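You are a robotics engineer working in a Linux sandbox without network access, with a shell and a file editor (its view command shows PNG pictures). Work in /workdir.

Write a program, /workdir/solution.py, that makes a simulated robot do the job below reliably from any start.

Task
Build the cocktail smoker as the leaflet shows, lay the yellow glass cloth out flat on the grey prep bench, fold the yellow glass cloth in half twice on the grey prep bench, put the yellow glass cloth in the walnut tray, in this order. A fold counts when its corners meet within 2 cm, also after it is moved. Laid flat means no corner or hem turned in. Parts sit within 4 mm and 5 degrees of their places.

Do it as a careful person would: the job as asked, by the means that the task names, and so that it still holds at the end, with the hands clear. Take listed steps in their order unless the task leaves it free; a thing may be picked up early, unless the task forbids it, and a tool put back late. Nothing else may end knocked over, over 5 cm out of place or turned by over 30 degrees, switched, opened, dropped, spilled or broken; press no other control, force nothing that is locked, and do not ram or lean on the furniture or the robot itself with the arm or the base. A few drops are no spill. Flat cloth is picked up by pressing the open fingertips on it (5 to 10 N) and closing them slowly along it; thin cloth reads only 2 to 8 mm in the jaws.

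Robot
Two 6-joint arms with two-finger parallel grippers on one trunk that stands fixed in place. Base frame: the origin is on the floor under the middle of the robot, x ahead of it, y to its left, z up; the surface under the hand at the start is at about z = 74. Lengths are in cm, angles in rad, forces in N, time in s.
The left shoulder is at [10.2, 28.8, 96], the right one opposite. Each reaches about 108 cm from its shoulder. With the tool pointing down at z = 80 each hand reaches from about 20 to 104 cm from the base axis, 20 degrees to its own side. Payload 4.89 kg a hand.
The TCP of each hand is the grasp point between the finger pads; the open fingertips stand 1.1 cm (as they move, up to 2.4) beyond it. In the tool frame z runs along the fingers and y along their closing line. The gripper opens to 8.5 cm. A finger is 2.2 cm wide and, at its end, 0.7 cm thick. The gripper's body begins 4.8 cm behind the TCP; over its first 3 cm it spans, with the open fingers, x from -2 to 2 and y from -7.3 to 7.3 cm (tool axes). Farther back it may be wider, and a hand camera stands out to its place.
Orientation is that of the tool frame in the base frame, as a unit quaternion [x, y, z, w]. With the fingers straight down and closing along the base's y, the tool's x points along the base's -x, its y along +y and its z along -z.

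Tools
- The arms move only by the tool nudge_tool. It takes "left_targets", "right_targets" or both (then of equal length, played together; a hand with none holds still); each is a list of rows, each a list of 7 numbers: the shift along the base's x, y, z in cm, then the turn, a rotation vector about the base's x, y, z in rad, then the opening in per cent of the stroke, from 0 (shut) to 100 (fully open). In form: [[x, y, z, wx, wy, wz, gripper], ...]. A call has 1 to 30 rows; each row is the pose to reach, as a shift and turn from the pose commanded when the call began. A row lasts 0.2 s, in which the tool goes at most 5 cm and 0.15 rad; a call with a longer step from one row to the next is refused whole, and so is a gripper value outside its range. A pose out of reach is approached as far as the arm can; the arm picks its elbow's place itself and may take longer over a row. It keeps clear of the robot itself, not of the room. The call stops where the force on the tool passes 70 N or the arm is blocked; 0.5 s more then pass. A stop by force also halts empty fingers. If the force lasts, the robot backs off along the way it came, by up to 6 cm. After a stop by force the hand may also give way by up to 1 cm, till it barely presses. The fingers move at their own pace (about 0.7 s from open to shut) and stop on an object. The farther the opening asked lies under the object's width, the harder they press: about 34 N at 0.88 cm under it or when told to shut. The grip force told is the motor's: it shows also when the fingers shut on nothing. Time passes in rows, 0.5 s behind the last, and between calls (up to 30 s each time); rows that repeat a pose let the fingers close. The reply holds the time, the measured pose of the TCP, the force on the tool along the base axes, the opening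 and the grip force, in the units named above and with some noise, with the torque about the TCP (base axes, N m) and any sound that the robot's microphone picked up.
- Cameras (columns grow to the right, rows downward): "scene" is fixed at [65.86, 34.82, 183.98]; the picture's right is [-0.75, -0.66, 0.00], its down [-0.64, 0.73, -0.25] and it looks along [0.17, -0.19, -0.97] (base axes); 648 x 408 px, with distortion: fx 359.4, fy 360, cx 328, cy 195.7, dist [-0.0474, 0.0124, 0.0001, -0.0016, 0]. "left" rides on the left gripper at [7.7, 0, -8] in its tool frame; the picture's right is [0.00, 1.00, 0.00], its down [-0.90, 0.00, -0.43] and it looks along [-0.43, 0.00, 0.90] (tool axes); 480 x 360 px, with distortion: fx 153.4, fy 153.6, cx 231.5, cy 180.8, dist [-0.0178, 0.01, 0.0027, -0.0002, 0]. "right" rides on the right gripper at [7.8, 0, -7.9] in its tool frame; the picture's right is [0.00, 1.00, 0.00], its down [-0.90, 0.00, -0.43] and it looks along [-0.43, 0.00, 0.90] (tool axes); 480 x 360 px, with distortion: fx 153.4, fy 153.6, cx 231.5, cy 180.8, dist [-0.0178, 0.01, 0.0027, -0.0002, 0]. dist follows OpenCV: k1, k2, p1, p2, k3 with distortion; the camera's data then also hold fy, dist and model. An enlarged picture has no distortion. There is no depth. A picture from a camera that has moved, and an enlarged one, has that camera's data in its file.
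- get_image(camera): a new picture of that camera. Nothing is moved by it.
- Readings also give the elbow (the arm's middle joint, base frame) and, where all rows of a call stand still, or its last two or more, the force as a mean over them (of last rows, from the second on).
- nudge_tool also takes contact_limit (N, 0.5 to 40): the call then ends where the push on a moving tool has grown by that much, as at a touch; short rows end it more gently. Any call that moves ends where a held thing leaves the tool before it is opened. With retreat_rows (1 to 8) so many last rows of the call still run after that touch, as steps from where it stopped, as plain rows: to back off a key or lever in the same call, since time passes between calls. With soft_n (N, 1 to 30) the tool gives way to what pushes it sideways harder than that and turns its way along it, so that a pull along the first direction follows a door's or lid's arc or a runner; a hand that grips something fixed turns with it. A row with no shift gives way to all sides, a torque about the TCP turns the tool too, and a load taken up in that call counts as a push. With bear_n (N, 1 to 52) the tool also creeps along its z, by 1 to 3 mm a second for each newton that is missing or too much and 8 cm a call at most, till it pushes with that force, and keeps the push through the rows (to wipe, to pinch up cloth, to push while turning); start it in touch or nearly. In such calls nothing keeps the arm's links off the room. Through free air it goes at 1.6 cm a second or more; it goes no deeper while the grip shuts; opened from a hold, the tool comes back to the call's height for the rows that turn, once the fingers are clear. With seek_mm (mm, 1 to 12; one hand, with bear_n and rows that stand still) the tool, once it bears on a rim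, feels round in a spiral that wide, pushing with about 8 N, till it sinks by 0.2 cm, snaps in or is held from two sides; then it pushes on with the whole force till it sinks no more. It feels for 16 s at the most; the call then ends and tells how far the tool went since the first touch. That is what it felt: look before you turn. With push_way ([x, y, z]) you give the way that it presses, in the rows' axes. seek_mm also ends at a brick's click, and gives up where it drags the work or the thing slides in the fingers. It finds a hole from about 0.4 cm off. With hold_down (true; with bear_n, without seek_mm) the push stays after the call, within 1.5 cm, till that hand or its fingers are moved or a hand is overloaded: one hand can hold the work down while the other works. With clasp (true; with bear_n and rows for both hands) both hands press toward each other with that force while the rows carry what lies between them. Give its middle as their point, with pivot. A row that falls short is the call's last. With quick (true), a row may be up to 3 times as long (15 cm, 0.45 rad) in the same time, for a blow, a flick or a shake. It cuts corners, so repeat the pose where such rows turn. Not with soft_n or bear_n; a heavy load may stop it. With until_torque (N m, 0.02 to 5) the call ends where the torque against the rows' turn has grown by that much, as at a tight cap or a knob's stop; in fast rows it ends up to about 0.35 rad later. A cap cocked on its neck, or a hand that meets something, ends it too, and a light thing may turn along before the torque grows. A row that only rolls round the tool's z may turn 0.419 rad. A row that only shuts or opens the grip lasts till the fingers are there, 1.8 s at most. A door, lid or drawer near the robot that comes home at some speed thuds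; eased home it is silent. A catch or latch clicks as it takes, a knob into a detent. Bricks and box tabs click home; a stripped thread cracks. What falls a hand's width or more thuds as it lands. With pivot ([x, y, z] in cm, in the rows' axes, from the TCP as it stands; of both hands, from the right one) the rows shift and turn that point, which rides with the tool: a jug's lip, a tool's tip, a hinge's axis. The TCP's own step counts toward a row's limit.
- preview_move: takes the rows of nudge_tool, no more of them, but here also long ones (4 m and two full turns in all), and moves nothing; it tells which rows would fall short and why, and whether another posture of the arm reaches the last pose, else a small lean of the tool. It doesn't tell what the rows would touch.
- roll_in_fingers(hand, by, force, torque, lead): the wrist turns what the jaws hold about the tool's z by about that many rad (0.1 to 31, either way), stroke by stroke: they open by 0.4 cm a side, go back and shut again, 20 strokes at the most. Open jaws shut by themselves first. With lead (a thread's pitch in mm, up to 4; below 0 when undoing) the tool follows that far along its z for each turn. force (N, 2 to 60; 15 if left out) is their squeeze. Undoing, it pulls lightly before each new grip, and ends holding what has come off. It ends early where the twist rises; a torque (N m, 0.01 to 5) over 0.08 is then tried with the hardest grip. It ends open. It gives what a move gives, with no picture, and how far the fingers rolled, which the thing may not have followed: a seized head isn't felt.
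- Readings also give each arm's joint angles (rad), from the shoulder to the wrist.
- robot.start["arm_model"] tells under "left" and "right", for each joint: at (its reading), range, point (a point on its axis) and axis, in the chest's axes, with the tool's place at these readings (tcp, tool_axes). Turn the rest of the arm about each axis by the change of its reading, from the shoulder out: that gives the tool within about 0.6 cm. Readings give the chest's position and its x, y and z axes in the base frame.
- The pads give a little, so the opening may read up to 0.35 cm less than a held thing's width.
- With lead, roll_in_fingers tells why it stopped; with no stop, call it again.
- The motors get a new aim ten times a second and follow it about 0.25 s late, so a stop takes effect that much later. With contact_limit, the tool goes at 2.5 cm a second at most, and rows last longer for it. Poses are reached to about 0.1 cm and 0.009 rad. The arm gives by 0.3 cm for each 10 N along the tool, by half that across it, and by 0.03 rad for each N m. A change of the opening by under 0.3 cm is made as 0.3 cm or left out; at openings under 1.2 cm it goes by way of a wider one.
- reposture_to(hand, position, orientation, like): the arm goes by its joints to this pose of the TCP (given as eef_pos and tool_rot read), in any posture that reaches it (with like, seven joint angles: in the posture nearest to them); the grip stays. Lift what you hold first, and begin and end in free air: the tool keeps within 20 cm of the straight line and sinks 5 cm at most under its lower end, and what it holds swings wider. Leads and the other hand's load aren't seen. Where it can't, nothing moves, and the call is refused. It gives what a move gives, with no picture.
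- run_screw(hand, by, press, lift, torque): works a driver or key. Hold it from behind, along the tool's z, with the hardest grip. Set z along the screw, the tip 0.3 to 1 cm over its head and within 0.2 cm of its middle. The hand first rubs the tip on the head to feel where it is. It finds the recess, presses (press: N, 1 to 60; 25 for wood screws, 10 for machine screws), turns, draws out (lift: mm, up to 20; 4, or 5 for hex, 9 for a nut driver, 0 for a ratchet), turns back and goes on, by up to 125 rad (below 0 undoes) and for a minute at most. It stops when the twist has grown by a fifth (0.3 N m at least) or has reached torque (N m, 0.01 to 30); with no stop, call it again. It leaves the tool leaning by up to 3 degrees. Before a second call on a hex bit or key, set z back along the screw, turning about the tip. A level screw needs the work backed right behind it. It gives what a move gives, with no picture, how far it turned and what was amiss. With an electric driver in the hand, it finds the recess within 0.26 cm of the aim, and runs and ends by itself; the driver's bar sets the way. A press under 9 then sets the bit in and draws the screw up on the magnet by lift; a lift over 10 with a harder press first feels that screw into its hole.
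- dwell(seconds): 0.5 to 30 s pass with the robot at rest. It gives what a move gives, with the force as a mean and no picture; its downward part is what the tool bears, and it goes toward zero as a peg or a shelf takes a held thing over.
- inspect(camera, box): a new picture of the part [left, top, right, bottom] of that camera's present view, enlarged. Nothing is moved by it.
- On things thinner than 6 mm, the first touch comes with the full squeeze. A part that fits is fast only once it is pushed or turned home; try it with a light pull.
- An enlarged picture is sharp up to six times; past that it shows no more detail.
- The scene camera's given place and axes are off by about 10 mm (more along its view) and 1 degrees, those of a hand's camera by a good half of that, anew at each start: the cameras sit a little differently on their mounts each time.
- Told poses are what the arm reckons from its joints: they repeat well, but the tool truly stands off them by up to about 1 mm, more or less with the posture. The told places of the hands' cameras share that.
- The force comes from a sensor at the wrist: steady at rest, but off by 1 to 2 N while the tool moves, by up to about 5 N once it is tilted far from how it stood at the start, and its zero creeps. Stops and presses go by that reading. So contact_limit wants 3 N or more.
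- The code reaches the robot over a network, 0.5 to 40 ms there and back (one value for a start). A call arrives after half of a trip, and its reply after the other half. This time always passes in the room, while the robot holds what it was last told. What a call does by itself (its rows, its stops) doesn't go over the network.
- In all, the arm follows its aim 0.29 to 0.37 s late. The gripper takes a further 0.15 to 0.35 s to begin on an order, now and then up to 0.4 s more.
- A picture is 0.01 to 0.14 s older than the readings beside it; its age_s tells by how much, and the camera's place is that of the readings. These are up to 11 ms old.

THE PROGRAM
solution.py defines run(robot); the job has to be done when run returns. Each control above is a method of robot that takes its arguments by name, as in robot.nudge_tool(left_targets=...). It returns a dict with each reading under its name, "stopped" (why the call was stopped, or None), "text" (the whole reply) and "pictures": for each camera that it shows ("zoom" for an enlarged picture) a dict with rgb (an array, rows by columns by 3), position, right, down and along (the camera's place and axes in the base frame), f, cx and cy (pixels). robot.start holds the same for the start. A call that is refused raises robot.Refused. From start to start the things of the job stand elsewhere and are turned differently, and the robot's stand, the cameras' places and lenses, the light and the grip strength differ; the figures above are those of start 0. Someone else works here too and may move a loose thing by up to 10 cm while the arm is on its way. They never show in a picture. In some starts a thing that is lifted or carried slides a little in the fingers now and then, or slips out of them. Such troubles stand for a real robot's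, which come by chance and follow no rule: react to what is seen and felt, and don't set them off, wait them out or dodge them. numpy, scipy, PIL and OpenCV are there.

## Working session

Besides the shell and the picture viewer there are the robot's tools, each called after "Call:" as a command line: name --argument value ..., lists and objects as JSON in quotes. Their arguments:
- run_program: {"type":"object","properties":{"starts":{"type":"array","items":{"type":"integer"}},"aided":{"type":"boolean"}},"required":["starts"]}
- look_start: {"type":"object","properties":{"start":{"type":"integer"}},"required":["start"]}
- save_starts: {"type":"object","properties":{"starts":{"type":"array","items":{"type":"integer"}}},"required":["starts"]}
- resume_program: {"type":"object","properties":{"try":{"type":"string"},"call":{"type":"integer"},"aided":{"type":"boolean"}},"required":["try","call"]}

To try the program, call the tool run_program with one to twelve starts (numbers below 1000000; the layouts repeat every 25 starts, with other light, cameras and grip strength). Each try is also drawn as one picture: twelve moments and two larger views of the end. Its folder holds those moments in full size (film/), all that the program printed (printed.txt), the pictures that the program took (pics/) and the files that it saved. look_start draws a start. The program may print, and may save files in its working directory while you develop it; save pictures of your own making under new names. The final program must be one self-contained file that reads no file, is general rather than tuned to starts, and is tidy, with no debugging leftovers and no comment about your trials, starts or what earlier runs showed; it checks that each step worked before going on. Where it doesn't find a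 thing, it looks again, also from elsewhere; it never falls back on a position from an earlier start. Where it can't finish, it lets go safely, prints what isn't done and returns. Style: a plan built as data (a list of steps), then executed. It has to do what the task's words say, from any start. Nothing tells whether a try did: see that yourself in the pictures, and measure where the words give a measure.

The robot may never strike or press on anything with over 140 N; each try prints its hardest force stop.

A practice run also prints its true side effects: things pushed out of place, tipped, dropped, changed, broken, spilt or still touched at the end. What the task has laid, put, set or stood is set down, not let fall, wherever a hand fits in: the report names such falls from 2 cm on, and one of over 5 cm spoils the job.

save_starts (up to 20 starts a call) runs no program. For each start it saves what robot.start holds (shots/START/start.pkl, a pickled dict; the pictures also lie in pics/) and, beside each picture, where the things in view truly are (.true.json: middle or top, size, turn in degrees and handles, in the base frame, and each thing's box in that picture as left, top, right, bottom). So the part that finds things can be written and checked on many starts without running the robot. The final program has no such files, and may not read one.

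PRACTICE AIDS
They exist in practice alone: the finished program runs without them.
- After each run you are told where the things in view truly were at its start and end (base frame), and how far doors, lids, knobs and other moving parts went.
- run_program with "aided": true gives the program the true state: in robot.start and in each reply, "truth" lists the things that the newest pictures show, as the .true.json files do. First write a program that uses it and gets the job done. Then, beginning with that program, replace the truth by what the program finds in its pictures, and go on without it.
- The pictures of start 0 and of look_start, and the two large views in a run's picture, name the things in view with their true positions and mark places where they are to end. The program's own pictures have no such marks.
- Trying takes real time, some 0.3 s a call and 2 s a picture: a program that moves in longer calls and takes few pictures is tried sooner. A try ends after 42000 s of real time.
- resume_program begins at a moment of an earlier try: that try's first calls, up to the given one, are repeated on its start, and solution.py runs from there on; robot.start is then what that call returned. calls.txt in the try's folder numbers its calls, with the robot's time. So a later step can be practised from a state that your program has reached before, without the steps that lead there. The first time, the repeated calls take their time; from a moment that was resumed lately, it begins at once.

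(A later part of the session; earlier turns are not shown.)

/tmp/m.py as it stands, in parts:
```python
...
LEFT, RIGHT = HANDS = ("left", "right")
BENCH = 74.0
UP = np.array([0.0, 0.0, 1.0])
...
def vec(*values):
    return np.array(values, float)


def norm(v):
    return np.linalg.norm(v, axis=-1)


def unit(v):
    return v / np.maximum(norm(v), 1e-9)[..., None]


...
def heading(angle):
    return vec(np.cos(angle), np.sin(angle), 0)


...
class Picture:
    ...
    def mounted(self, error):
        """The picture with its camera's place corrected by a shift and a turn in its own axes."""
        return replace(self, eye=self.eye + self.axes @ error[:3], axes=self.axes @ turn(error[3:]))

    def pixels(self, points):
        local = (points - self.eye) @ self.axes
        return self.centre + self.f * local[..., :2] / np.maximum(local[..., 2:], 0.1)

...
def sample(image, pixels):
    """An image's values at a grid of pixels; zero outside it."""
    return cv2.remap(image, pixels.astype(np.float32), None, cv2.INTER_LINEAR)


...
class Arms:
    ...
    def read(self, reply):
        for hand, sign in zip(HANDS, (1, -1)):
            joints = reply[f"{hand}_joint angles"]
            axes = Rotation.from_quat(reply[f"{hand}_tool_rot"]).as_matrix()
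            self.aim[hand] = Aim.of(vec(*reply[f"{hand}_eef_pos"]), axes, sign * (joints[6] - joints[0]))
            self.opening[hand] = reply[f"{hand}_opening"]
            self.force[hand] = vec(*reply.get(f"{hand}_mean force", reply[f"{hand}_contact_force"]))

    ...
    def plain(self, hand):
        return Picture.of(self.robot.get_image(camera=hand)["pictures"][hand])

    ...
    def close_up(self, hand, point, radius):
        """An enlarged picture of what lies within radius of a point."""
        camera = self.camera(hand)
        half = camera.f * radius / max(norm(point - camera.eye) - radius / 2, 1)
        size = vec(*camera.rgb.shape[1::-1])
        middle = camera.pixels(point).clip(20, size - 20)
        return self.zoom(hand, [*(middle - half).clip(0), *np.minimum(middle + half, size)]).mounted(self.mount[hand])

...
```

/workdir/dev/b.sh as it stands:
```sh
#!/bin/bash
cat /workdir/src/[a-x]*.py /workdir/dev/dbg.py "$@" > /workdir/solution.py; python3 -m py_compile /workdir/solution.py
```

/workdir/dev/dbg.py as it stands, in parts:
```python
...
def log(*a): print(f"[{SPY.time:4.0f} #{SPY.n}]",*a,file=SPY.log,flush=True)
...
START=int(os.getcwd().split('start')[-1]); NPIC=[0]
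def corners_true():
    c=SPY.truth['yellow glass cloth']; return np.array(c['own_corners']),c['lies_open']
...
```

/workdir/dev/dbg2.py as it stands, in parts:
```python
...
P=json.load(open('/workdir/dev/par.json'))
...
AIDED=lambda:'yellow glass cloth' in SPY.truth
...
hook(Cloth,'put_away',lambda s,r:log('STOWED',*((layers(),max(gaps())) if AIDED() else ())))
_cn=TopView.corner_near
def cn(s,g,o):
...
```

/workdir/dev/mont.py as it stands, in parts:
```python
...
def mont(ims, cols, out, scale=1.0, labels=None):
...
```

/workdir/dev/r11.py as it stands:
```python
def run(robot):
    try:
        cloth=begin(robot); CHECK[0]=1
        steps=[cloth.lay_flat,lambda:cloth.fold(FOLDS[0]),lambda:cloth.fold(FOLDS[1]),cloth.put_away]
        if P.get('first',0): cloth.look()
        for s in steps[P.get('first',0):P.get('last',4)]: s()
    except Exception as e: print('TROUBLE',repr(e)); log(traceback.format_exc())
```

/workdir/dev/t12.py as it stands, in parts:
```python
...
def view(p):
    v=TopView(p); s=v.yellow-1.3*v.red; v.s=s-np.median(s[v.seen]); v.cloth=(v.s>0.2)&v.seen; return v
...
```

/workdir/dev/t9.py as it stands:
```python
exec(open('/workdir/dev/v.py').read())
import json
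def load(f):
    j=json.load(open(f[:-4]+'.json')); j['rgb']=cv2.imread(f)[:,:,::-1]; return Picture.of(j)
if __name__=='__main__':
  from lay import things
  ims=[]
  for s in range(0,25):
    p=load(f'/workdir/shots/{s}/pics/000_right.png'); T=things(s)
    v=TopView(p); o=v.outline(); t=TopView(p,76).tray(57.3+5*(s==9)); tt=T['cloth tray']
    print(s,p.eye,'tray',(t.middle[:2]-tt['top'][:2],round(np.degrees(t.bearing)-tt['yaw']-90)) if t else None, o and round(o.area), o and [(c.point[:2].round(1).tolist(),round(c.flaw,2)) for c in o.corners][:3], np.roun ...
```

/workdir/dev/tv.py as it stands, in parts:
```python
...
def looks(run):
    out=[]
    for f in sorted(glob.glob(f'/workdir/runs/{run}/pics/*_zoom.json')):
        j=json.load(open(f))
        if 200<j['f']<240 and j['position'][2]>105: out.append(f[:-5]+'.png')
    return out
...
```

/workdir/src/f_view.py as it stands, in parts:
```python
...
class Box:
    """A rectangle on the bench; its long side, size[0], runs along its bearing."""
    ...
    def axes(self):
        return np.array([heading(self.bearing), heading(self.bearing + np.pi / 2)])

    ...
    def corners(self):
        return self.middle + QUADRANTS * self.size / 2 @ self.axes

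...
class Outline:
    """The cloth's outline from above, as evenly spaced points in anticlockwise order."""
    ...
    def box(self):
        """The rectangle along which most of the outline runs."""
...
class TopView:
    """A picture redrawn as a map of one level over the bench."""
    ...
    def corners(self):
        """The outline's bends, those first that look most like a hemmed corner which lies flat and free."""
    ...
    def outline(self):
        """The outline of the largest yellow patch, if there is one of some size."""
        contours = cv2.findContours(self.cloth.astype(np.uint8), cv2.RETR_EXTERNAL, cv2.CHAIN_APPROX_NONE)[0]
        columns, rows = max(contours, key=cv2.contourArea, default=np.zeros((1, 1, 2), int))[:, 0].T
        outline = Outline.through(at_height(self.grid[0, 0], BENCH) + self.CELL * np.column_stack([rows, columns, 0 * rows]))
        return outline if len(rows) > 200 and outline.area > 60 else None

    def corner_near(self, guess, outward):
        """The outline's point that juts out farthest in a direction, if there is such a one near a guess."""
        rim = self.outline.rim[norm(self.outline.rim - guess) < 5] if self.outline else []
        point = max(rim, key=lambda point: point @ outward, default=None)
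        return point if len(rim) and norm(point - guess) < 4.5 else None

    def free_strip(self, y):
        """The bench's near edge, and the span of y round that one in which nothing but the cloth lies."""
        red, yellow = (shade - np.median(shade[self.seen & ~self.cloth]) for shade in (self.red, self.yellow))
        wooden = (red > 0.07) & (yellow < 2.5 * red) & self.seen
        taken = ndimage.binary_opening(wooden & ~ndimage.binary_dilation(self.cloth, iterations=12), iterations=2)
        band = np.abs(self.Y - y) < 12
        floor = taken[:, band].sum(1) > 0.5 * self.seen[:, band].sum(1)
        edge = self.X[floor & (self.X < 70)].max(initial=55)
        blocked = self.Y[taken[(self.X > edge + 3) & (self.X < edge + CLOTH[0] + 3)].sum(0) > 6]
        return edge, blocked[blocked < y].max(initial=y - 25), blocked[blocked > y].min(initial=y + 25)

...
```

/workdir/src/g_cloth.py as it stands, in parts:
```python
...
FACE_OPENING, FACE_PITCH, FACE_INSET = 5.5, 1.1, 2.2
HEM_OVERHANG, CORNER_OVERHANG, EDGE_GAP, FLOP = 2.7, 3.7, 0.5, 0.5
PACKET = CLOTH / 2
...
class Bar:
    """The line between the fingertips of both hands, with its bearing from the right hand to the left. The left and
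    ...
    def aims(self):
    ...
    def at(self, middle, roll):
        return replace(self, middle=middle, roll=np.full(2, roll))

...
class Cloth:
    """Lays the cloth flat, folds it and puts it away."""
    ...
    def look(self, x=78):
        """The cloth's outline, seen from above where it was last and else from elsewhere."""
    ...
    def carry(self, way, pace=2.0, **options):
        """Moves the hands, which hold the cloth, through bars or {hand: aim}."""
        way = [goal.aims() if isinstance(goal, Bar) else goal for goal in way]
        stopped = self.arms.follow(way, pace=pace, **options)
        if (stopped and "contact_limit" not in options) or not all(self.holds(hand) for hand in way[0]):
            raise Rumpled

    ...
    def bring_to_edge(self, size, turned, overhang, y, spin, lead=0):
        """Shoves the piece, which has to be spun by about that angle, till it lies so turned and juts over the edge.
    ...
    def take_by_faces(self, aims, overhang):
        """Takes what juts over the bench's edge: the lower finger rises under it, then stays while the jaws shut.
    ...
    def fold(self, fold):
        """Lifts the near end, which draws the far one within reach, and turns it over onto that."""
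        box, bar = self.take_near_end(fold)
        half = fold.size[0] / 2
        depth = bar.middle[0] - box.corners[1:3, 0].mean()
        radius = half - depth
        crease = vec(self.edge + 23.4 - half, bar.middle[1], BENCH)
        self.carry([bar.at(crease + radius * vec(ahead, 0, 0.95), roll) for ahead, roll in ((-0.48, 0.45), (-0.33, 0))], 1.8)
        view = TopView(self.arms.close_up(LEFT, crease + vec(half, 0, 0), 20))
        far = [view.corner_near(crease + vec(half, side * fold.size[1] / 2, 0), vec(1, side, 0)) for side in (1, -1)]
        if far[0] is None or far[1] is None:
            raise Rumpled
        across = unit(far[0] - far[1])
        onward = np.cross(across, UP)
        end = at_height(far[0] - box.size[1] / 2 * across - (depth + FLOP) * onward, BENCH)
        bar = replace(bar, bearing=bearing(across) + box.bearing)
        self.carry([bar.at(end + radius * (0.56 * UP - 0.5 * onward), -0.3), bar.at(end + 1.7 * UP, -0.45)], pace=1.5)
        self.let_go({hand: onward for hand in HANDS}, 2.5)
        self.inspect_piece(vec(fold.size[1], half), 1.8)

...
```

```bash
cd /workdir && for r in 052_start1 054_start2; do echo "#### $r"; grep -n "PINCH" runs/$r/solution.py | head -3; sed -n '/    def take_corner/,/    def draw_over_edge/p' runs/$r/solution.py; done | cut -c1-150
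```

```text
#### 052_start1
980:PINCH_OPENING, FACE_OPENING, FACE_PITCH, FACE_INSET = 4.4, 6.5, 1.1, 2.2
1247:            tip = at_height(corner.point + (PINCH_OPENING / 2 + 0.2) * heading(hem) + 1.5 * heading(yaw), BENCH)
1255:        self.hover(hand, aim, PINCH_OPENING)
    def take_corner(self, hand, corners):
        """Pinches the first corner within reach, along the hem that leads from it to the other hand."""
        arms = self.arms
        for corner in corners:
            hem, yaw = corner.inward - SIDE[hand] * np.pi / 4, wrap(corner.inward + SIDE[hand] * np.pi / 4)
            tip = at_height(corner.point + (PINCH_OPENING / 2 + 0.2) * heading(hem) + 1.5 * heading(yaw), BENCH)
            yaw = yaw if abs(yaw) < 2.3 else wrap(yaw, np.pi)
            if reaches(hand, tip, yaw, level_jaws=True):
                break
        else:
            raise Rumpled
        shy = 0.5 * (norm(level(self.stack - tip)) < 19) * np.sign(heading(yaw) @ (tip - self.stack))
        aim = touching(hand, tip, yaw, shy * heading(yaw + np.pi / 2), level_jaws=True)
        self.hover(hand, aim, PINCH_OPENING)
        arms.move(hand, *(aim.moved((height + 1.1 * np.sin(norm(aim.lean))) * UP) for height in (1.5, 0.2)), pace=2.5)
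        openings = [PINCH_OPENING, *np.arange(PINCH_OPENING, 1.2, -1.1), 1.2, 0]
        arms.press({hand: [arms.aim[hand]] * len(openings)}, 7, openings)
        self.carry([{hand: aim.moved(3 * UP)}])

    def take_two_corners(self):
        """Takes one corner, and then with the other hand one that trails from it."""
        arms, x, y = self.arms, self.edge + 15, self.place.middle[1] - 6
        self.park(LEFT)
        self.take_corner(RIGHT, self.view.corners)
        self.carry([{RIGHT: aim} for aim in (arms.aim[RIGHT].moved(5 * UP), Aim(vec(x, y - 13, BENCH + 33)),
                                             within_reach(RIGHT, Aim(vec(x + 7, y - 24, BENCH + 18), 0, vec(0.3, 0, 0))))], 3)
        held = arms.aim[RIGHT].tcp
        view = self.view_from(LEFT, x + 3, y + 8)
        corners = [c for c in view.corners if c.point[1] > held[1] + 13]
        self.take_corner(LEFT, sorted(corners, key=lambda c: c.flaw + 0.2 * abs(norm(c.point - held) - 35)))

    def spread(self):
        """Takes two corners, stretches the hem between them and lays the cloth down from it."""
        arms = self.arms
        self.take_two_corners()
        bar = Bar(vec(self.edge + 15, self.place.middle[1] - 6, BENCH + 30), np.pi / 2, 17,
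                  np.full(2, -np.pi / 2), vec(0.3, 0.3), vec(0, 0))
        self.carry([bar], pace=3)
        self.carry([replace(bar, length=44)], pace=0.35, contact_limit=3.5)
        bar = replace(bar, length=norm(arms.aim[LEFT].point(TIP * UP) - arms.aim[RIGHT].point(TIP * UP)) - 1.5)
        if 20 < bar.length < CLOTH[1]:
            self.draw_over_edge(replace(bar, splay=FIRST_FOLD.splay))
            return
        end = Bar(self.place.middle + vec(0, CLOTH[1] / 2 - 1.5, 0), 0, bar.length + 0.5, bar.twist, vec(0, 0), vec(0, -0.55))
        way = [end.moved(vec(0, -behind, height)).drawn_in() for behind, height in LAYING_WAY]
        self.carry([bar, *bar.toward(replace(way[0], length=bar.length), 10)], pace=2.5)
        self.carry(way[1:], pace=1.5)
        # Opening while they bear down and part, the jaws draw their pleats out
        openings = vec(0, 0, 1.2, 2.3, 3.4, 4.5, 5.4)
        arms.press({hand: [arms.aim[hand].moved(vec(0.37 * SIDE[hand] * opening, 0, 0)) for opening in openings]
                    for hand in HANDS}, 4, openings)
        self.let_go({hand: -3 * arms.aim[hand].axes[:, 2] for hand in HANDS}, openings[-1])

    def draw_over_edge(self, bar):
#### 054_start2
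975:PINCH_OPENING, FACE_OPENING, FACE_PITCH, FACE_INSET = 4.4, 5.5, 1.1, 2.2
1248:            tip = at_height(corner.point + (PINCH_OPENING / 2 + 0.2) * heading(hem) + 1.2 * heading(yaw), BENCH)
1256:        self.hover(hand, aim, PINCH_OPENING)
    def take_corner(self, hand, corners):
        """Pinches the first corner within reach, along the hem that leads from it to the other hand."""
        arms = self.arms
        for corner in corners:
            hem, yaw = corner.inward - SIDE[hand] * np.pi / 4, wrap(corner.inward + SIDE[hand] * np.pi / 4)
            tip = at_height(corner.point + (PINCH_OPENING / 2 + 0.2) * heading(hem) + 1.2 * heading(yaw), BENCH)
            yaw = yaw if abs(yaw) < 2.3 else wrap(yaw, np.pi)
            if reaches(hand, tip, yaw, level_jaws=True):
                break
        else:
            raise Rumpled
        shy = 0.5 * (norm(level(self.stack - tip)) < 19) * np.sign(heading(yaw) @ (tip - self.stack))
        aim = touching(hand, tip, yaw, shy * heading(yaw + np.pi / 2), level_jaws=True)
        self.hover(hand, aim, PINCH_OPENING)
        arms.move(hand, *(aim.moved((height + 1.1 * np.sin(norm(aim.lean))) * UP) for height in (1.5, 0.2)), pace=2.5)
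        openings = [PINCH_OPENING, *np.arange(PINCH_OPENING, 1.2, -1.1), 1.2, 0]
        arms.press({hand: [arms.aim[hand]] * len(openings)}, 7, openings)
        self.carry([{hand: aim.moved(3 * UP)}])

    def take_two_corners(self):
        """Takes one corner, and then with the other hand one that trails from it."""
        arms, x, y = self.arms, self.edge + 15, self.place.middle[1] - 6
        self.park(LEFT)
        self.take_corner(RIGHT, self.view.corners)
        self.carry([{RIGHT: aim} for aim in (arms.aim[RIGHT].moved(5 * UP), Aim(vec(x, y - 13, BENCH + 33)),
                                             within_reach(RIGHT, Aim(vec(x + 7, y - 24, BENCH + 18), 0, vec(0.3, 0, 0))))], 3)
        held = arms.aim[RIGHT].tcp
        view = self.view_from(LEFT, x + 3, y + 8)
        corners = [c for c in view.corners if c.point[1] > held[1] + 13]
        self.take_corner(LEFT, sorted(corners, key=lambda c: c.flaw + 0.2 * abs(norm(c.point - held) - 35)))

    def spread(self):
        """Takes two corners, stretches the hem between them and lays the cloth down from it."""
        arms = self.arms
        self.take_two_corners()
        bar = Bar(vec(self.edge + 15, self.place.middle[1] - 6, BENCH + 30), np.pi / 2, 17,
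                  np.full(2, -np.pi / 2), vec(0.3, 0.3), vec(0, 0))
        self.carry([bar], pace=3)
        self.carry([replace(bar, length=44)], pace=0.35, contact_limit=3.5)
        bar = replace(bar, length=norm(arms.aim[LEFT].point(TIP * UP) - arms.aim[RIGHT].point(TIP * UP)) - 1.5)
        end = Bar(self.place.middle + vec(0, CLOTH[1] / 2 - 1.5, 0), 0, bar.length + 0.5, bar.twist, vec(0, 0), vec(0, -0.55))
        way = [end.moved(vec(0, -behind, height)).drawn_in() for behind, height in LAYING_WAY]
        self.carry([bar, *bar.toward(replace(way[0], length=bar.length), 10)], pace=2.5)
        self.carry(way[1:], pace=1.5)
        # Opening while they bear down and part, the jaws draw their pleats out
        openings = vec(0, 0, 1.2, 2.3, 3.4, 4.5, 5.4)
        arms.press({hand: [arms.aim[hand].moved(vec(0.37 * SIDE[hand] * opening, 0, 0)) for opening in openings]
                    for hand in HANDS}, 4, openings)
        self.let_go({hand: -3 * arms.aim[hand].axes[:, 2] for hand in HANDS}, openings[-1])

    def draw_over_edge(self, bar):
```

```bash
cd /workdir && cat > dev/tk.py <<'E'
exec(open('/workdir/dev/tv.py').read().split("if __name__=='__main__':\n    fs")[0])
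# crops round the left corners of the cloth's box
ims=[];labs=[]
for a in sys.argv[2:]:
    r,idx=a.split(':'); L=looks(r)
    for i in idx.split(','):
        f=L[int(i)]; p=load(f); v=TopView(p); b=v.outline.box
        c=b.middle+vec(0,7,0); k=11; nx,ny=int(46*k),int(20*k)
        g=np.dstack([*np.meshgrid(c[0]-23+np.arange(nx)/k,c[1]+10-np.arange(ny)/k),np.full((ny,nx),74.2)])
        im=sample(p.rgb,p.pixels(g))[:,:,::-1].astype(float); m=np.median(im[ny//2:,nx//4:-nx//4],axis=(0,1))
        ims.append(np.ascontiguousarray((m+(im-m)*2.0).clip(0,255).astype(np.uint8))); labs.append(r[4:]+' '+i)
mont(ims,int(sys.argv[1]),'/workdir/view/a.png',labels=labs)
E
python3 dev/tk.py 3 059_start13:2,4,6 059_start16:2,4,6 059_start18:2,4,6 059_start7:2,4,6 059_start11:2,4,6
```

```text
(no output)
```

View /workdir/view/a.png

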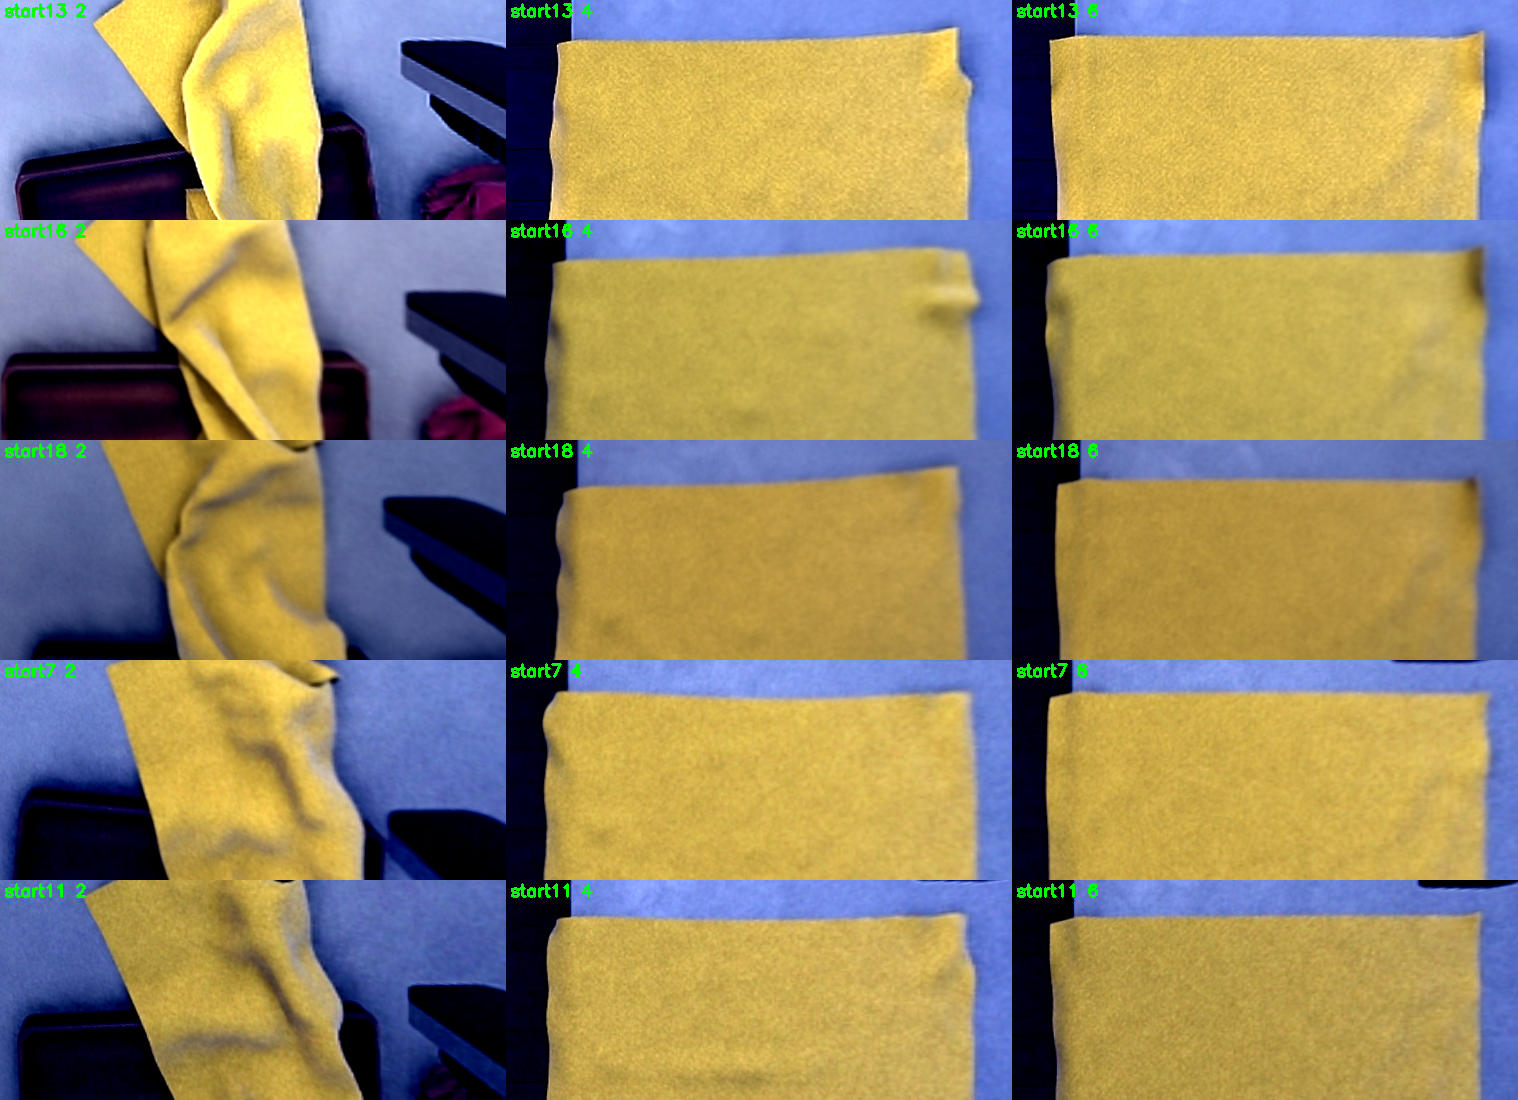

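```bash
cd /workdir && for s in 11 13 15 16 18 21 22 7; do echo == $s; grep -E "EDGE|far|FOLD|look" runs/059_start$s/log.txt | tac | sed -n '/FOLD/,$p' | head -5 | tac | sed -E 's/m[0-9.]+ \[\(.*\)\] TRUE/TRUE/' | cut -c12-230; done
```

```text
== 11
 EDGE [2.7 2.4] 2.7 [[82.2, 22.0], [54.3, 21.7], [54.6, 1.9], [82.4, 2.2]] [[55.1, 2.2, 72.9], [55.1, 2.3, 73.5], [82.3, 2.7, 74.1], [82.4, 2.5, 74.8]]
 far [80.4  21.66] [82.32 21.36 74.  ] [[62.8, 2.3, 87.2], [62.9, 2.4, 87.0], [81.5, 2.4, 74.8], [81.4, 2.5, 74.1]]
 far [80.4   1.91] [81.85  1.46 74.  ] [[62.8, 2.3, 87.2], [62.9, 2.4, 87.0], [81.5, 2.4, 74.8], [81.4, 2.5, 74.1]]
 look area 287 box [75.65 11.61] 1.55 [20.34 14.03] TRUE ([[82.1, 1.8, 74.8], [82.2, 2.0, 74.7], [82.3, 2.5, 74.5], [82.2, 2.7, 74.1]], 0.26)
 FOLD [ 0.1 -0.2] [ 0.  -0.7] [-0.1 -0.9] z[0 1 2 3] 1.1 [20.34 14.03]
== 13
 EDGE [3.  2.6] 2.9 [[81.6, 16.8], [53.7, 16.2], [54.1, -3.3], [82.0, -2.8]] [[54.7, -2.5, 73.2], [55.0, -3.2, 72.6], [80.9, -2.5, 75.7], [82.0, -2.8, 74.1]]
 far [80.1  16.34] [81.55 16.54 74.  ] [[62.6, -3.0, 87.0], [62.7, -2.2, 87.0], [80.2, -2.4, 75.7], [81.3, -2.7, 74.1]]
 far [80.1  -3.41] [81.34 -4.35 74.  ] [[62.6, -3.0, 87.0], [62.7, -2.2, 87.0], [80.2, -2.4, 75.7], [81.3, -2.7, 74.1]]
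 look area 282 box [74.82  6.95] -1.57 [20.4  13.76] TRUE ([[81.4, -2.9, 75.0], [81.5, -2.2, 74.8], [81.5, -2.4, 74.6], [81.9, -2.7, 74.1]], 0.27)
 FOLD [-0.4  0.3] [-0.4  0.5] [-0.5 -0.2] z[0 1 2 3] 1.0 [20.4  13.76]
== 15
 EDGE [2.7 2.5] 2.8 [[82.0, 10.1], [54.0, 9.8], [54.2, -9.8], [82.2, -9.5]] [[54.8, -9.0, 73.2], [55.4, -9.7, 72.7], [81.5, -9.3, 74.8], [82.3, -9.2, 74.1]]
 far [80.1   9.89] [81.47 10.17 74.  ] [[62.6, -9.7, 86.7], [62.6, -8.8, 87.0], [80.8, -9.2, 74.8], [81.5, -9.2, 74.1]]
 far [80.1  -9.86] [81.01 -9.92 74.  ] [[62.6, -9.7, 86.7], [62.6, -8.8, 87.0], [80.8, -9.2, 74.8], [81.5, -9.2, 74.1]]
 look area 281 box [75.    0.58] 1.53 [20.44 13.73] TRUE ([[80.7, -9.3, 74.9], [81.5, -8.5, 74.6], [80.9, -9.3, 74.7], [81.6, -9.3, 74.1]], 0.26)
 FOLD [-0.7  0. ] [-0.1  0.8] [-0.9  0. ] z[0 2 1 3] 1.2 [20.44 13.73]
== 16
 EDGE [2.8 2.5] 2.4 [[81.6, 22.6], [53.9, 22.2], [54.2, 2.4], [81.9, 2.9]] [[54.7, 2.5, 72.8], [54.9, 2.4, 73.3], [81.0, 3.1, 75.6], [81.7, 3.2, 74.2]]
 far [80.1  22.18] [82.03 21.65 74.  ] [[62.6, 3.5, 87.8], [62.7, 3.4, 87.4], [80.1, 3.1, 75.6], [80.7, 3.3, 74.2]]
 far [80.1   2.43] [81.08  2.2  74.  ] [[62.6, 3.5, 87.8], [62.7, 3.4, 87.4], [80.1, 3.1, 75.6], [80.7, 3.3, 74.2]]
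 look area 283 box [75.4  12.54] 1.56 [20.32 13.94] TRUE ([[81.7, 2.5, 74.9], [81.6, 2.6, 74.7], [81.5, 3.1, 74.2], [81.5, 3.6, 74.1]], 0.27)
 FOLD [ 0.  -0.5] [ 0.1 -1. ] [ 0.2 -1.1] z[0 1 2 3] 1.4 [20.32 13.94]
== 18
 EDGE [2.6 2.4] 2.8 [[81.9, 14.7], [54.3, 14.4], [54.5, -5.1], [82.1, -4.8]] [[54.9, -4.6, 73.4], [55.3, -5.0, 72.5], [81.6, -3.4, 75.8], [82.2, -4.6, 74.2]]
 far [80.25 14.53] [81.07 14.17 74.  ] [[62.6, -4.8, 84.7], [62.8, -4.0, 87.0], [80.2, -3.8, 75.8], [80.8, -5.1, 74.2]]
 far [80.25 -5.22] [81.11 -5.9  74.  ] [[62.6, -4.8, 84.7], [62.8, -4.0, 87.0], [80.2, -3.8, 75.8], [80.8, -5.1, 74.2]]
 look area 283 box [74.71  4.3 ] -1.55 [20.23 13.93] TRUE ([[80.3, -4.9, 76.1], [81.4, -4.7, 75.3], [81.4, -4.6, 75.0], [81.9, -4.8, 74.1]], 0.26)
 FOLD [-0.5  0.2] [-0.5  0.1] [-1.6 -0.1] z[0 1 2 3] 2.6 [20.23 13.93]
== 21
 EDGE [2.6 2.3] 2.8 [[82.4, 9.8], [54.4, 9.4], [54.7, -10.1], [82.6, -9.8]] [[55.2, -9.9, 73.5], [55.7, -10.3, 72.7], [81.6, -9.5, 75.7], [82.7, -9.3, 74.2]]
 far [80.4  9.5] [82.28  9.02 74.  ] [[62.8, -10.2, 86.9], [62.9, -9.8, 87.0], [80.4, -9.5, 75.8], [81.5, -9.3, 74.2]]
 far [ 80.4  -10.25] [ 81.49 -11.5   74.  ] [[62.8, -10.2, 86.9], [62.9, -9.8, 87.0], [80.4, -9.5, 75.8], [81.5, -9.3, 74.2]]
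 look area 291 box [75.66 -0.43] 1.52 [20.61 14.03] TRUE ([[81.7, -10.6, 74.6], [82.0, -10.3, 74.4], [81.8, -9.3, 74.2], [82.1, -9.2, 74.1]], 0.27)
 FOLD [-0.3 -0.1] [-0.1 -1.1] [-0.4 -1.4] z[0 1 2 3] 1.5 [20.61 14.03]
== 22
 EDGE [2.7 2.4] 2.8 [[82.3, 9.8], [54.3, 9.3], [54.6, -10.2], [82.6, -9.8]] [[55.2, -10.3, 73.1], [55.2, -9.8, 73.5], [81.4, -9.8, 75.4], [82.5, -9.4, 74.1]]
 far [80.4   9.43] [82.36  9.16 74.  ] [[62.8, -10.3, 87.0], [62.9, -9.7, 86.8], [80.5, -9.8, 75.3], [81.6, -9.3, 74.1]]
 far [ 80.4  -10.32] [ 81.27 -10.96  74.  ] [[62.8, -10.3, 87.0], [62.9, -9.7, 86.8], [80.5, -9.8, 75.3], [81.6, -9.3, 74.1]]
 look area 290 box [75.47 -0.2 ] 1.52 [20.53 14.06] TRUE ([[81.6, -10.4, 74.9], [81.5, -9.9, 74.6], [81.7, -9.6, 74.4], [82.0, -9.3, 74.1]], 0.26)
 FOLD [-0.3 -0.3] [-0.5 -0.6] [-0.4 -1.1] z[0 1 2 3] 1.4 [20.53 14.06]
== 7
 EDGE [2.5 2.3] 2.6 [[82.3, 22.5], [54.4, 22.2], [54.6, 2.6], [82.5, 2.9]] [[55.1, 2.7, 73.1], [55.1, 3.2, 73.5], [82.3, 3.1, 74.8], [82.4, 3.2, 74.2]]
 far [80.25 22.28] [81.51 22.43 74.  ] [[62.7, 2.7, 87.2], [62.8, 3.3, 87.0], [81.3, 3.1, 74.9], [81.4, 3.2, 74.2]]
 far [80.25  2.53] [81.56  2.55 74.  ] [[62.7, 2.7, 87.2], [62.8, 3.3, 87.0], [81.3, 3.1, 74.9], [81.4, 3.2, 74.2]]
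 look area 286 box [75.13 12.56] -1.56 [20.31 14.04] TRUE ([[81.8, 2.9, 74.7], [81.9, 3.4, 74.5], [81.8, 3.1, 74.4], [81.9, 3.2, 74.2]], 0.26)
 FOLD [-0.1 -0.1] [0.  0.2] [-0.1 -0.3] z[0 1 2 3] 0.6 [20.31 14.04]
```

```bash
cd /workdir && cat > dev/t34.py <<'E'
exec(open('/workdir/dev/tv.py').read().split("if __name__=='__main__':\n    fs")[0])
import re,pickle
def foldpics(d):
    out=[]
    for f in sorted(glob.glob(d+'/pics/*_zoom.json')):
        j=json.load(open(f)); n=int(f.split('/')[-1][:3])
        if n>150 and j['position'][0]<66 and 90<j['position'][2]<106 and j['position'][1]<30 and j['along'][0]>0.2: out.append(f[:-5]+'.png')
    return out
if __name__=='__main__':
  ims=[];labs=[]
  for s in (11,13,16,21):
    for f in foldpics(f'/workdir/runs/059_start{s}')[-2:]:
        ims.append(cv2.imread(f)); labs.append(f'{s} {f[-12:-9]}')
  mont(ims,4,'/workdir/view/a.png',labels=labs)
E
python3 dev/t34.py; python3 - <<'E'
import json,glob
for f in sorted(glob.glob('/workdir/runs/059_start13/pics/*_zoom.json'))[-14:]:
    j=json.load(open(f)); print(f[-13:],j['position'],j['along'],j['f'])
E
```

```text
196_zoom.json [70.29, 15.88, 112.0] [0.4328, 0.0034, -0.9014] 218.1
206_zoom.json [58.97, 9.46, 112.1] [0.4317, -0.0033, -0.902] 218.1
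230_zoom.json [70.23, 7.21, 111.96] [0.4373, 0.0017, -0.8993] 218.1
240_zoom.json [59.02, 7.23, 112.0] [0.4296, -0.0009, -0.9031] 218.1
264_zoom.json [70.17, 6.77, 111.95] [0.4391, -0.0031, -0.8984] 218.1
273_zoom.json [58.96, 6.87, 111.96] [0.4317, -0.0017, -0.902] 218.1
282_zoom.json [54.45, 25.19, 102.01] [0.0012, -0.3419, -0.9398] 292.7
291_zoom.json [59.02, 6.8, 112.03] [0.4313, -0.0041, -0.9022] 218.1
302_zoom.json [58.94, 6.11, 112.04] [0.4322, -0.0011, -0.9018] 218.1
311_zoom.json [62.67, 22.72, 94.39] [0.0002, -0.5161, -0.8566] 197.5
319_zoom.json [58.96, 6.7, 111.98] [0.4321, 0.0015, -0.9018] 218.1
321_zoom.json [68.28, -28.02, 112.07] [0.4273, 0.0029, -0.9042] 218.1
332_zoom.json [58.96, 7.06, 111.98] [0.4339, -0.0077, -0.9009] 218.1
349_zoom.json [70.0, -24.71, 111.99] [0.4323, -0.0025, -0.9017] 218.1Traceback (most recent call last):
  File "/workdir/dev/t34.py", line 14, in <module>
    mont(ims,4,'/workdir/view/a.png',labels=labs)
    ~~~~^^^^^^^^^^^^^^^^^^^^^^^^^^^^^^^^^^^^^^^^^
  File "/workdir/dev/mont.py", line 5, in mont
    h=max(i.shape[0] for i in ims); w=max(i.shape[1] for i in ims)
ValueError: max() iterable argument is empty
```

```bash
cd /workdir && sed -i "s/and j\['along'\]\[0\]>0.2:/and j['along'][1]<-0.2 and abs(j['along'][0])<0.15:/" dev/t34.py && python3 dev/t34.py
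```

```text
(no output)
```

View /workdir/view/a.png

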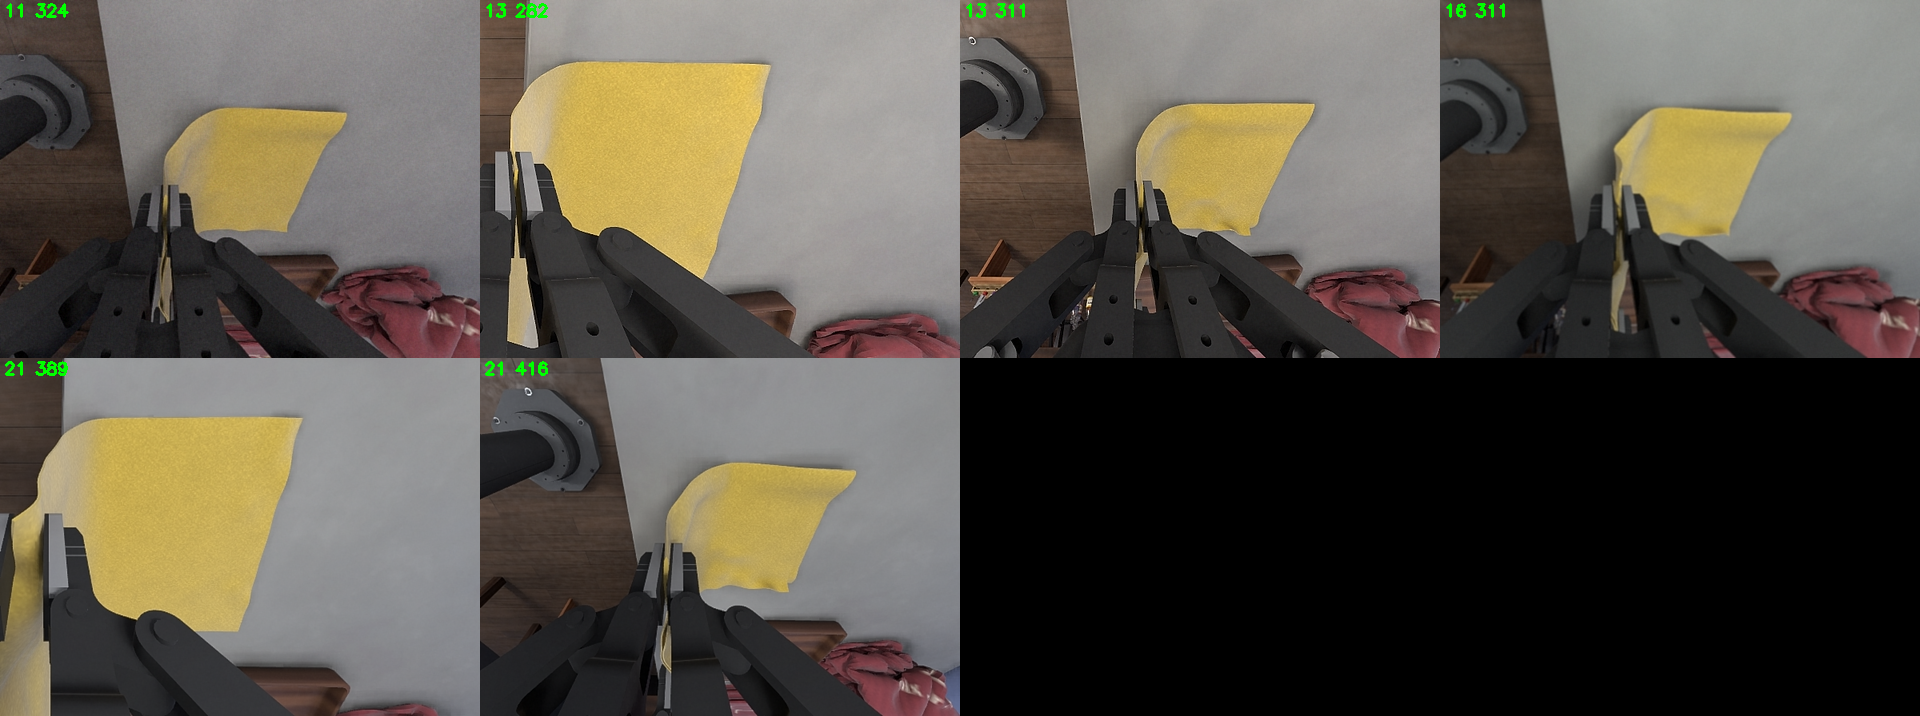

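```bash
cd /workdir && cat > dev/t35.py <<'E'
exec(open('/workdir/dev/tv.py').read().split("if __name__=='__main__':\n    fs")[0])
import re,pickle,ast
rows={0:[],1:[]}
for d in sorted(glob.glob('/workdir/runs/05[249]_start*')):
    s=int(d.split('start')[-1]); L=open(d+'/log.txt').read().split('\n')
    far=[i for i,l in enumerate(L) if '] far ' in l]
    if len(far)!=4: continue
    mount=pickle.load(open(f'/workdir/dev/state_{s}.pkl','rb'))[0]
    fs=[]
    for f in sorted(glob.glob(d+'/pics/*_zoom.json'))[-12:]:
        j=json.load(open(f))
        if j['position'][0]<70 and 90<j['position'][2]<106 and j['along'][1]<-0.2 and abs(j['along'][0])<0.15: fs.append(f[:-5]+'.png')
    if len(fs)!=2: print(d,len(fs)); continue
    for k,f in enumerate(fs):
        l0,l1=L[far[2*k]],L[far[2*k+1]]
        C=np.array(ast.literal_eval(l0[l0.index('[['):])); 
        num=lambda l:[float(x) for x in re.findall(r'-?\d+\.?\d*',l[l.index('far'):l.index('[[')])]
        g0,f0,g1,f1=num(l0)[:2],num(l0)[2:4],num(l1)[:2],num(l1)[2:4]
        e=[l for l in L[:far[2*k]] if 'EDGE' in l][-1]; B=np.array(ast.literal_eval(e[e.index('[['):e.index(']]')+2])); w=norm(B[0]-B[3])
        guess=vec(g0[0],(g0[1]+g1[1])/2,74); rim=TopView(load(f).mounted(mount)).outline.rim-guess
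        hem=rim[(np.abs(rim[:,1])<0.3*w)&(rim[:,0]>-5)]; b,a=np.polyfit(hem[:,1],hem[:,0],1)
        side=rim[(rim[:,1]>0)&(np.abs(rim[:,0]-a+4.5)<2.5)]; yl=np.median(side[:,1]+b*(side[:,0]-a))
        T=C[np.argsort(C[:,2])][:2]; R=C[0] if k==0 else C[3]
        if k==0: T=T[np.argsort(T[:,1])]; R=T[0]; tb=(T[1,0]-T[0,0])/27.3
        else: tb=0
        est=guess+vec(a+b*(yl-w),yl-w,0)
        old=vec(*f0)-w*unit(vec(*f0)-vec(*f1))
        r=[*(est-R)[:2],b-tb,*(old-R[:2]),(f0[0]-f1[0])/w-tb,B[3,1]-R[1],np.std(hem[:,0]-a-b*hem[:,1])]
        rows[k].append(r); print(d[-11:],k,np.round(r,2))
for k in rows: print(k,np.mean(rows[k],0),np.std(rows[k],0))
E
python3 dev/t35.py
```

```text
Traceback (most recent call last):
  File "/workdir/dev/t35.py", line 16, in <module>
    C=np.array(ast.literal_eval(l0[l0.index('[['):]));
                                   ~~~~~~~~^^^^^^
ValueError: substring not found
```

```bash
cd /workdir && sed -i "s/if '\] far ' in l\]/if '] far ' in l and '[[' in l]/" dev/t35.py && python3 dev/t35.py; grep -l "far.*\[\[" runs/*/log.txt | wc -l
```

```text
054_start12 0 [-0.12  0.14  0.   -0.43 -0.13 -0.01  0.1   0.06]
054_start12 1 [ 0.29  0.1  -0.02  0.5  -0.19 -0.01 -0.2   0.06]
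054_start14 0 [-0.02  0.13  0.   -0.19 -0.11  0.    0.    0.1 ]
054_start14 1 [-0.06 -0.12 -0.01  0.21 -0.3  -0.02 -0.2   0.04]
/054_start2 0 [-0.11  0.01  0.02 -0.31 -0.15  0.01 -0.3   0.09]
/054_start2 1 [ 0.12 -0.2  -0.02 -0.31 -0.4   0.01 -0.3   0.05]
054_start20 0 [-0.04  0.26  0.01 -0.24  0.16  0.    0.1   0.08]
054_start20 1 [ 0.12 -0.02 -0.01 -0.13 -0.32  0.02  0.1   0.06]
/054_start8 0 [-0.16  0.15  0.02 -0.41 -0.1   0.01  0.2   0.06]
/054_start8 1 [ 0.08 -0.16  0.    0.47 -0.31 -0.   -0.2   0.02]
059_start11 0 [ 0.01 -0.03  0.01 -0.15 -0.25  0.01 -0.2   0.08]
059_start11 1 [ 0.3  -0.47 -0.01  0.45 -0.94  0.02 -0.3   0.06]
059_start13 0 [ 0.04  0.01  0.01 -0.14 -0.18 -0.01  0.3   0.08]
059_start13 1 [ 0.06 -0.02 -0.01  0.05 -0.36  0.01 -0.1   0.04]
059_start15 0 [-0.6  -0.11  0.03 -0.48 -0.22  0.01 -0.3   0.08]
059_start15 1 [-0.01 -0.05 -0.01 -0.48 -0.23  0.02 -0.3   0.05]
059_start16 0 [ 0.15  0.15  0.01  0.09 -0.24  0.01 -0.6   0.08]
059_start16 1 [ 0.28 -0.86 -0.01  0.37 -1.33  0.05 -0.4   0.05]
059_start18 0 [-0.07  0.23  0.   -0.43 -0.04  0.01 -0.7   0.05]
059_start18 1 [-0.13  0.01  0.01  0.31 -0.23 -0.    0.3   0.08]
059_start21 0 [-0.18  0.07  0.01 -0.33 -0.29  0.   -0.1   0.08]
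059_start21 1 [-0.06 -0.67 -0.03  0.03 -1.27  0.04 -0.5   0.04]
059_start22 0 [-0.24  0.14  0.02 -0.41 -0.24  0.   -0.2   0.07]
059_start22 1 [ 0.03 -0.41 -0.02 -0.3  -1.11  0.06 -0.5   0.05]
/059_start7 0 [-0.06  0.25 -0.   -0.41 -0.02  0.01  0.2   0.06]
/059_start7 1 [-0.08 -0.14  0.01  0.16 -0.37 -0.   -0.3   0.06]
0 [-0.11  0.11  0.01 -0.3  -0.14  0.   -0.12  0.07] [0.17 0.11 0.01 0.16 0.12 0.01 0.3  0.01]
1 [ 0.07 -0.23 -0.01  0.1  -0.57  0.02 -0.22  0.05] [0.14 0.28 0.01 0.31 0.41 0.02 0.22 0.01]
13
```

```bash
cd /workdir && python3 - <<'E'
p='src/f_view.py'; s=open(p).read()
old=s[s.index("    def corner_near(self"):s.index("    def free_strip(self")]
new='''    def far_end(self, guess, width):
        """The middle of the far end of a piece so wide, and the piece's bearing, if that end lies near a guess."""
        rim = self.outline.rim - guess if self.outline else np.zeros((0, 3))
        end = rim[(np.abs(rim[:, 1]) < 0.3 * width) & (np.abs(rim[:, 0]) < 5)]
        if len(end) * Outline.SPACING < 0.5 * width:
            return None
        slope, x = np.polyfit(end[:, 1], end[:, 0], 1)
        side = rim[(np.abs(rim[:, 1] - width / 2) < 4) & (np.abs(rim[:, 0] - x + 4.5) < 2.5)]
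        if len(side) * Outline.SPACING < 3:
            return None
        y = np.median(side[:, 1] + slope * (side[:, 0] - x)) - width / 2
        return guess + vec(x + slope * y, y, 0), -slope

'''
s=s.replace(old,new); open(p,'w').write(s)
p='src/g_cloth.py'; s=open(p).read()
old=s[s.index("        view = TopView(self.arms.close_up(LEFT, crease"):s.index("        self.carry([bar.at(end + radius")]
new='''        guess = crease + vec(half, 0, 0)
        far = TopView(self.arms.close_up(LEFT, guess, 20)).far_end(guess, box.size[1])
        if not far:
            raise Rumpled
        onward = heading(far[1])
        end = far[0] - (depth + FLOP) * onward
        bar = replace(bar, bearing=bar.bearing + far[1] + box.bearing)
'''
s=s.replace(old,new).replace("2.7, 3.7, 0.5, 0.5","2.7, 3.7, 0.5, 0.1"); open(p,'w').write(s)
p='dev/dbg2.py'; s=open(p).read()
old=s[s.index("_cn=TopView.corner_near"):]
s=s.replace(old,'''_fe=TopView.far_end
def fe(s,g,w):
    r=_fe(s,g,w); log('far',g[:2],r,corners_true()[0].tolist() if AIDED() else ''); return r
TopView.far_end=fe
for _k in ('HEAP_PINCH','FLAT_PINCH','PINCH_INSET','FLOP'):
    if _k in P: globals()[_k]=P[_k][START%len(P[_k])] if isinstance(P[_k],list) else P[_k]
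''')
open(p,'w').write(s)
E
grep -n "bearing(across)" src/g_cloth.py; HALF=16 SC=2.2 python3 dev/tv.py 3 059_start13:1 059_start16:1 059_start21:1
```

```text
(no output)
```

View /workdir/view/a.png

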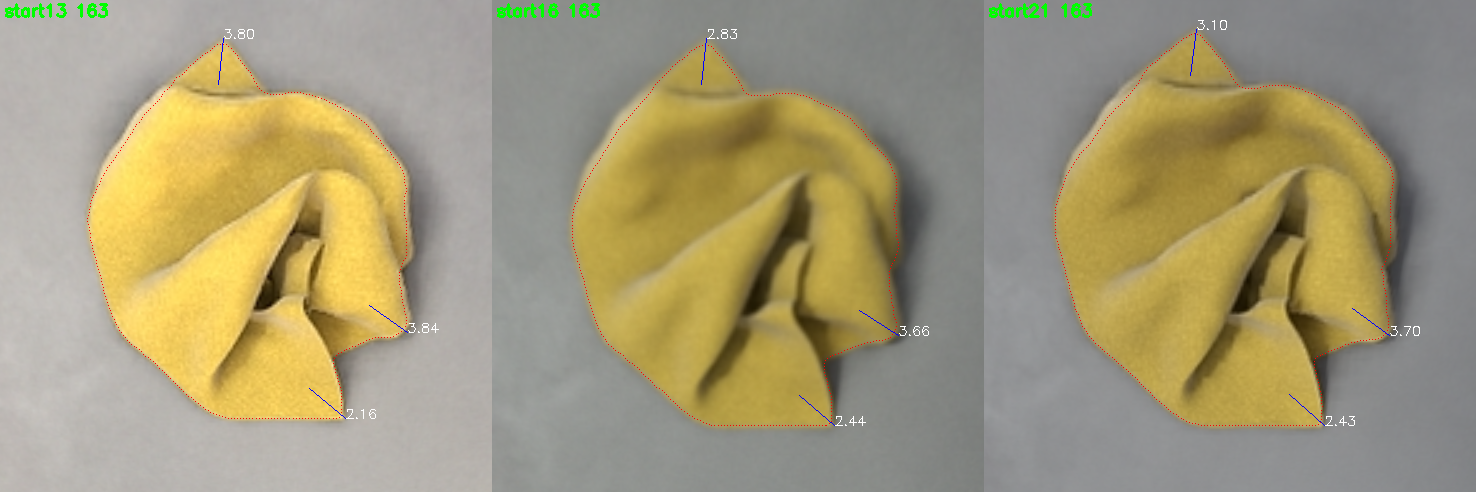

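```bash
cd /workdir && cat > dev/r19.py <<'E'
_tne=Cloth.take_near_end
def tne(s,fold):
    for spin in (fold.spin, 0, 0):
        box = s.bring_to_edge(fold.size, 0, HEM_OVERHANG, s.lane, spin, fold.lead) if not P.get('at_edge') else None
        if box is None:
            seen=s.view.outline.box; box=Box(seen.middle+(seen.size[0]-fold.size[0])/2*seen.axes[0],seen.bearing,vec(fold.size[0],seen.size[1])); P['at_edge']=0
        bar = Bar(vec(s.edge - EDGE_GAP, box.corners[1:3, 1].mean(), BENCH + 0.1), np.pi / 2,
                  box.size[1] - 2 * FACE_INSET, vec(-np.pi, 0), fold.splay, np.full(2, FACE_PITCH))
        if s.take_by_faces(bar.aims(), HEM_OVERHANG):
            if fold.lead:
                s.carry([bar.at(bar.middle + vec(*P['shift']), P['rho'])],rest=3); s.arms.plain(LEFT); log('BENT',corners_true()[0].tolist(),s.arms.force)
                s.carry([bar.at(bar.middle + 2.5 * UP, P['rho'])])
            else: s.carry([bar.at(bar.middle + 2.5 * UP, 1.0)])
            return box, bar
        s.look(s.edge + 10)
    raise Rumpled
Cloth.take_near_end=tne
E
echo '{"first":1,"last":2,"rho":0.1,"shift":[0,0,0.4],"at_edge":1}' > dev/par.json; dev/b.sh dev/r4.py dev/dbg2.py dev/r19.py dev/r11.py; awk '$2>484 && $2<492' runs/059_start13/calls.txt;  awk '$2>488 && $2<495' runs/059_start18/calls.txt
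```

```text
234 485.4 s nudge_tool
235 488.2 s nudge_tool
236 488.2 s inspect
235 490.5 s nudge_tool
236 490.6 s inspect
```

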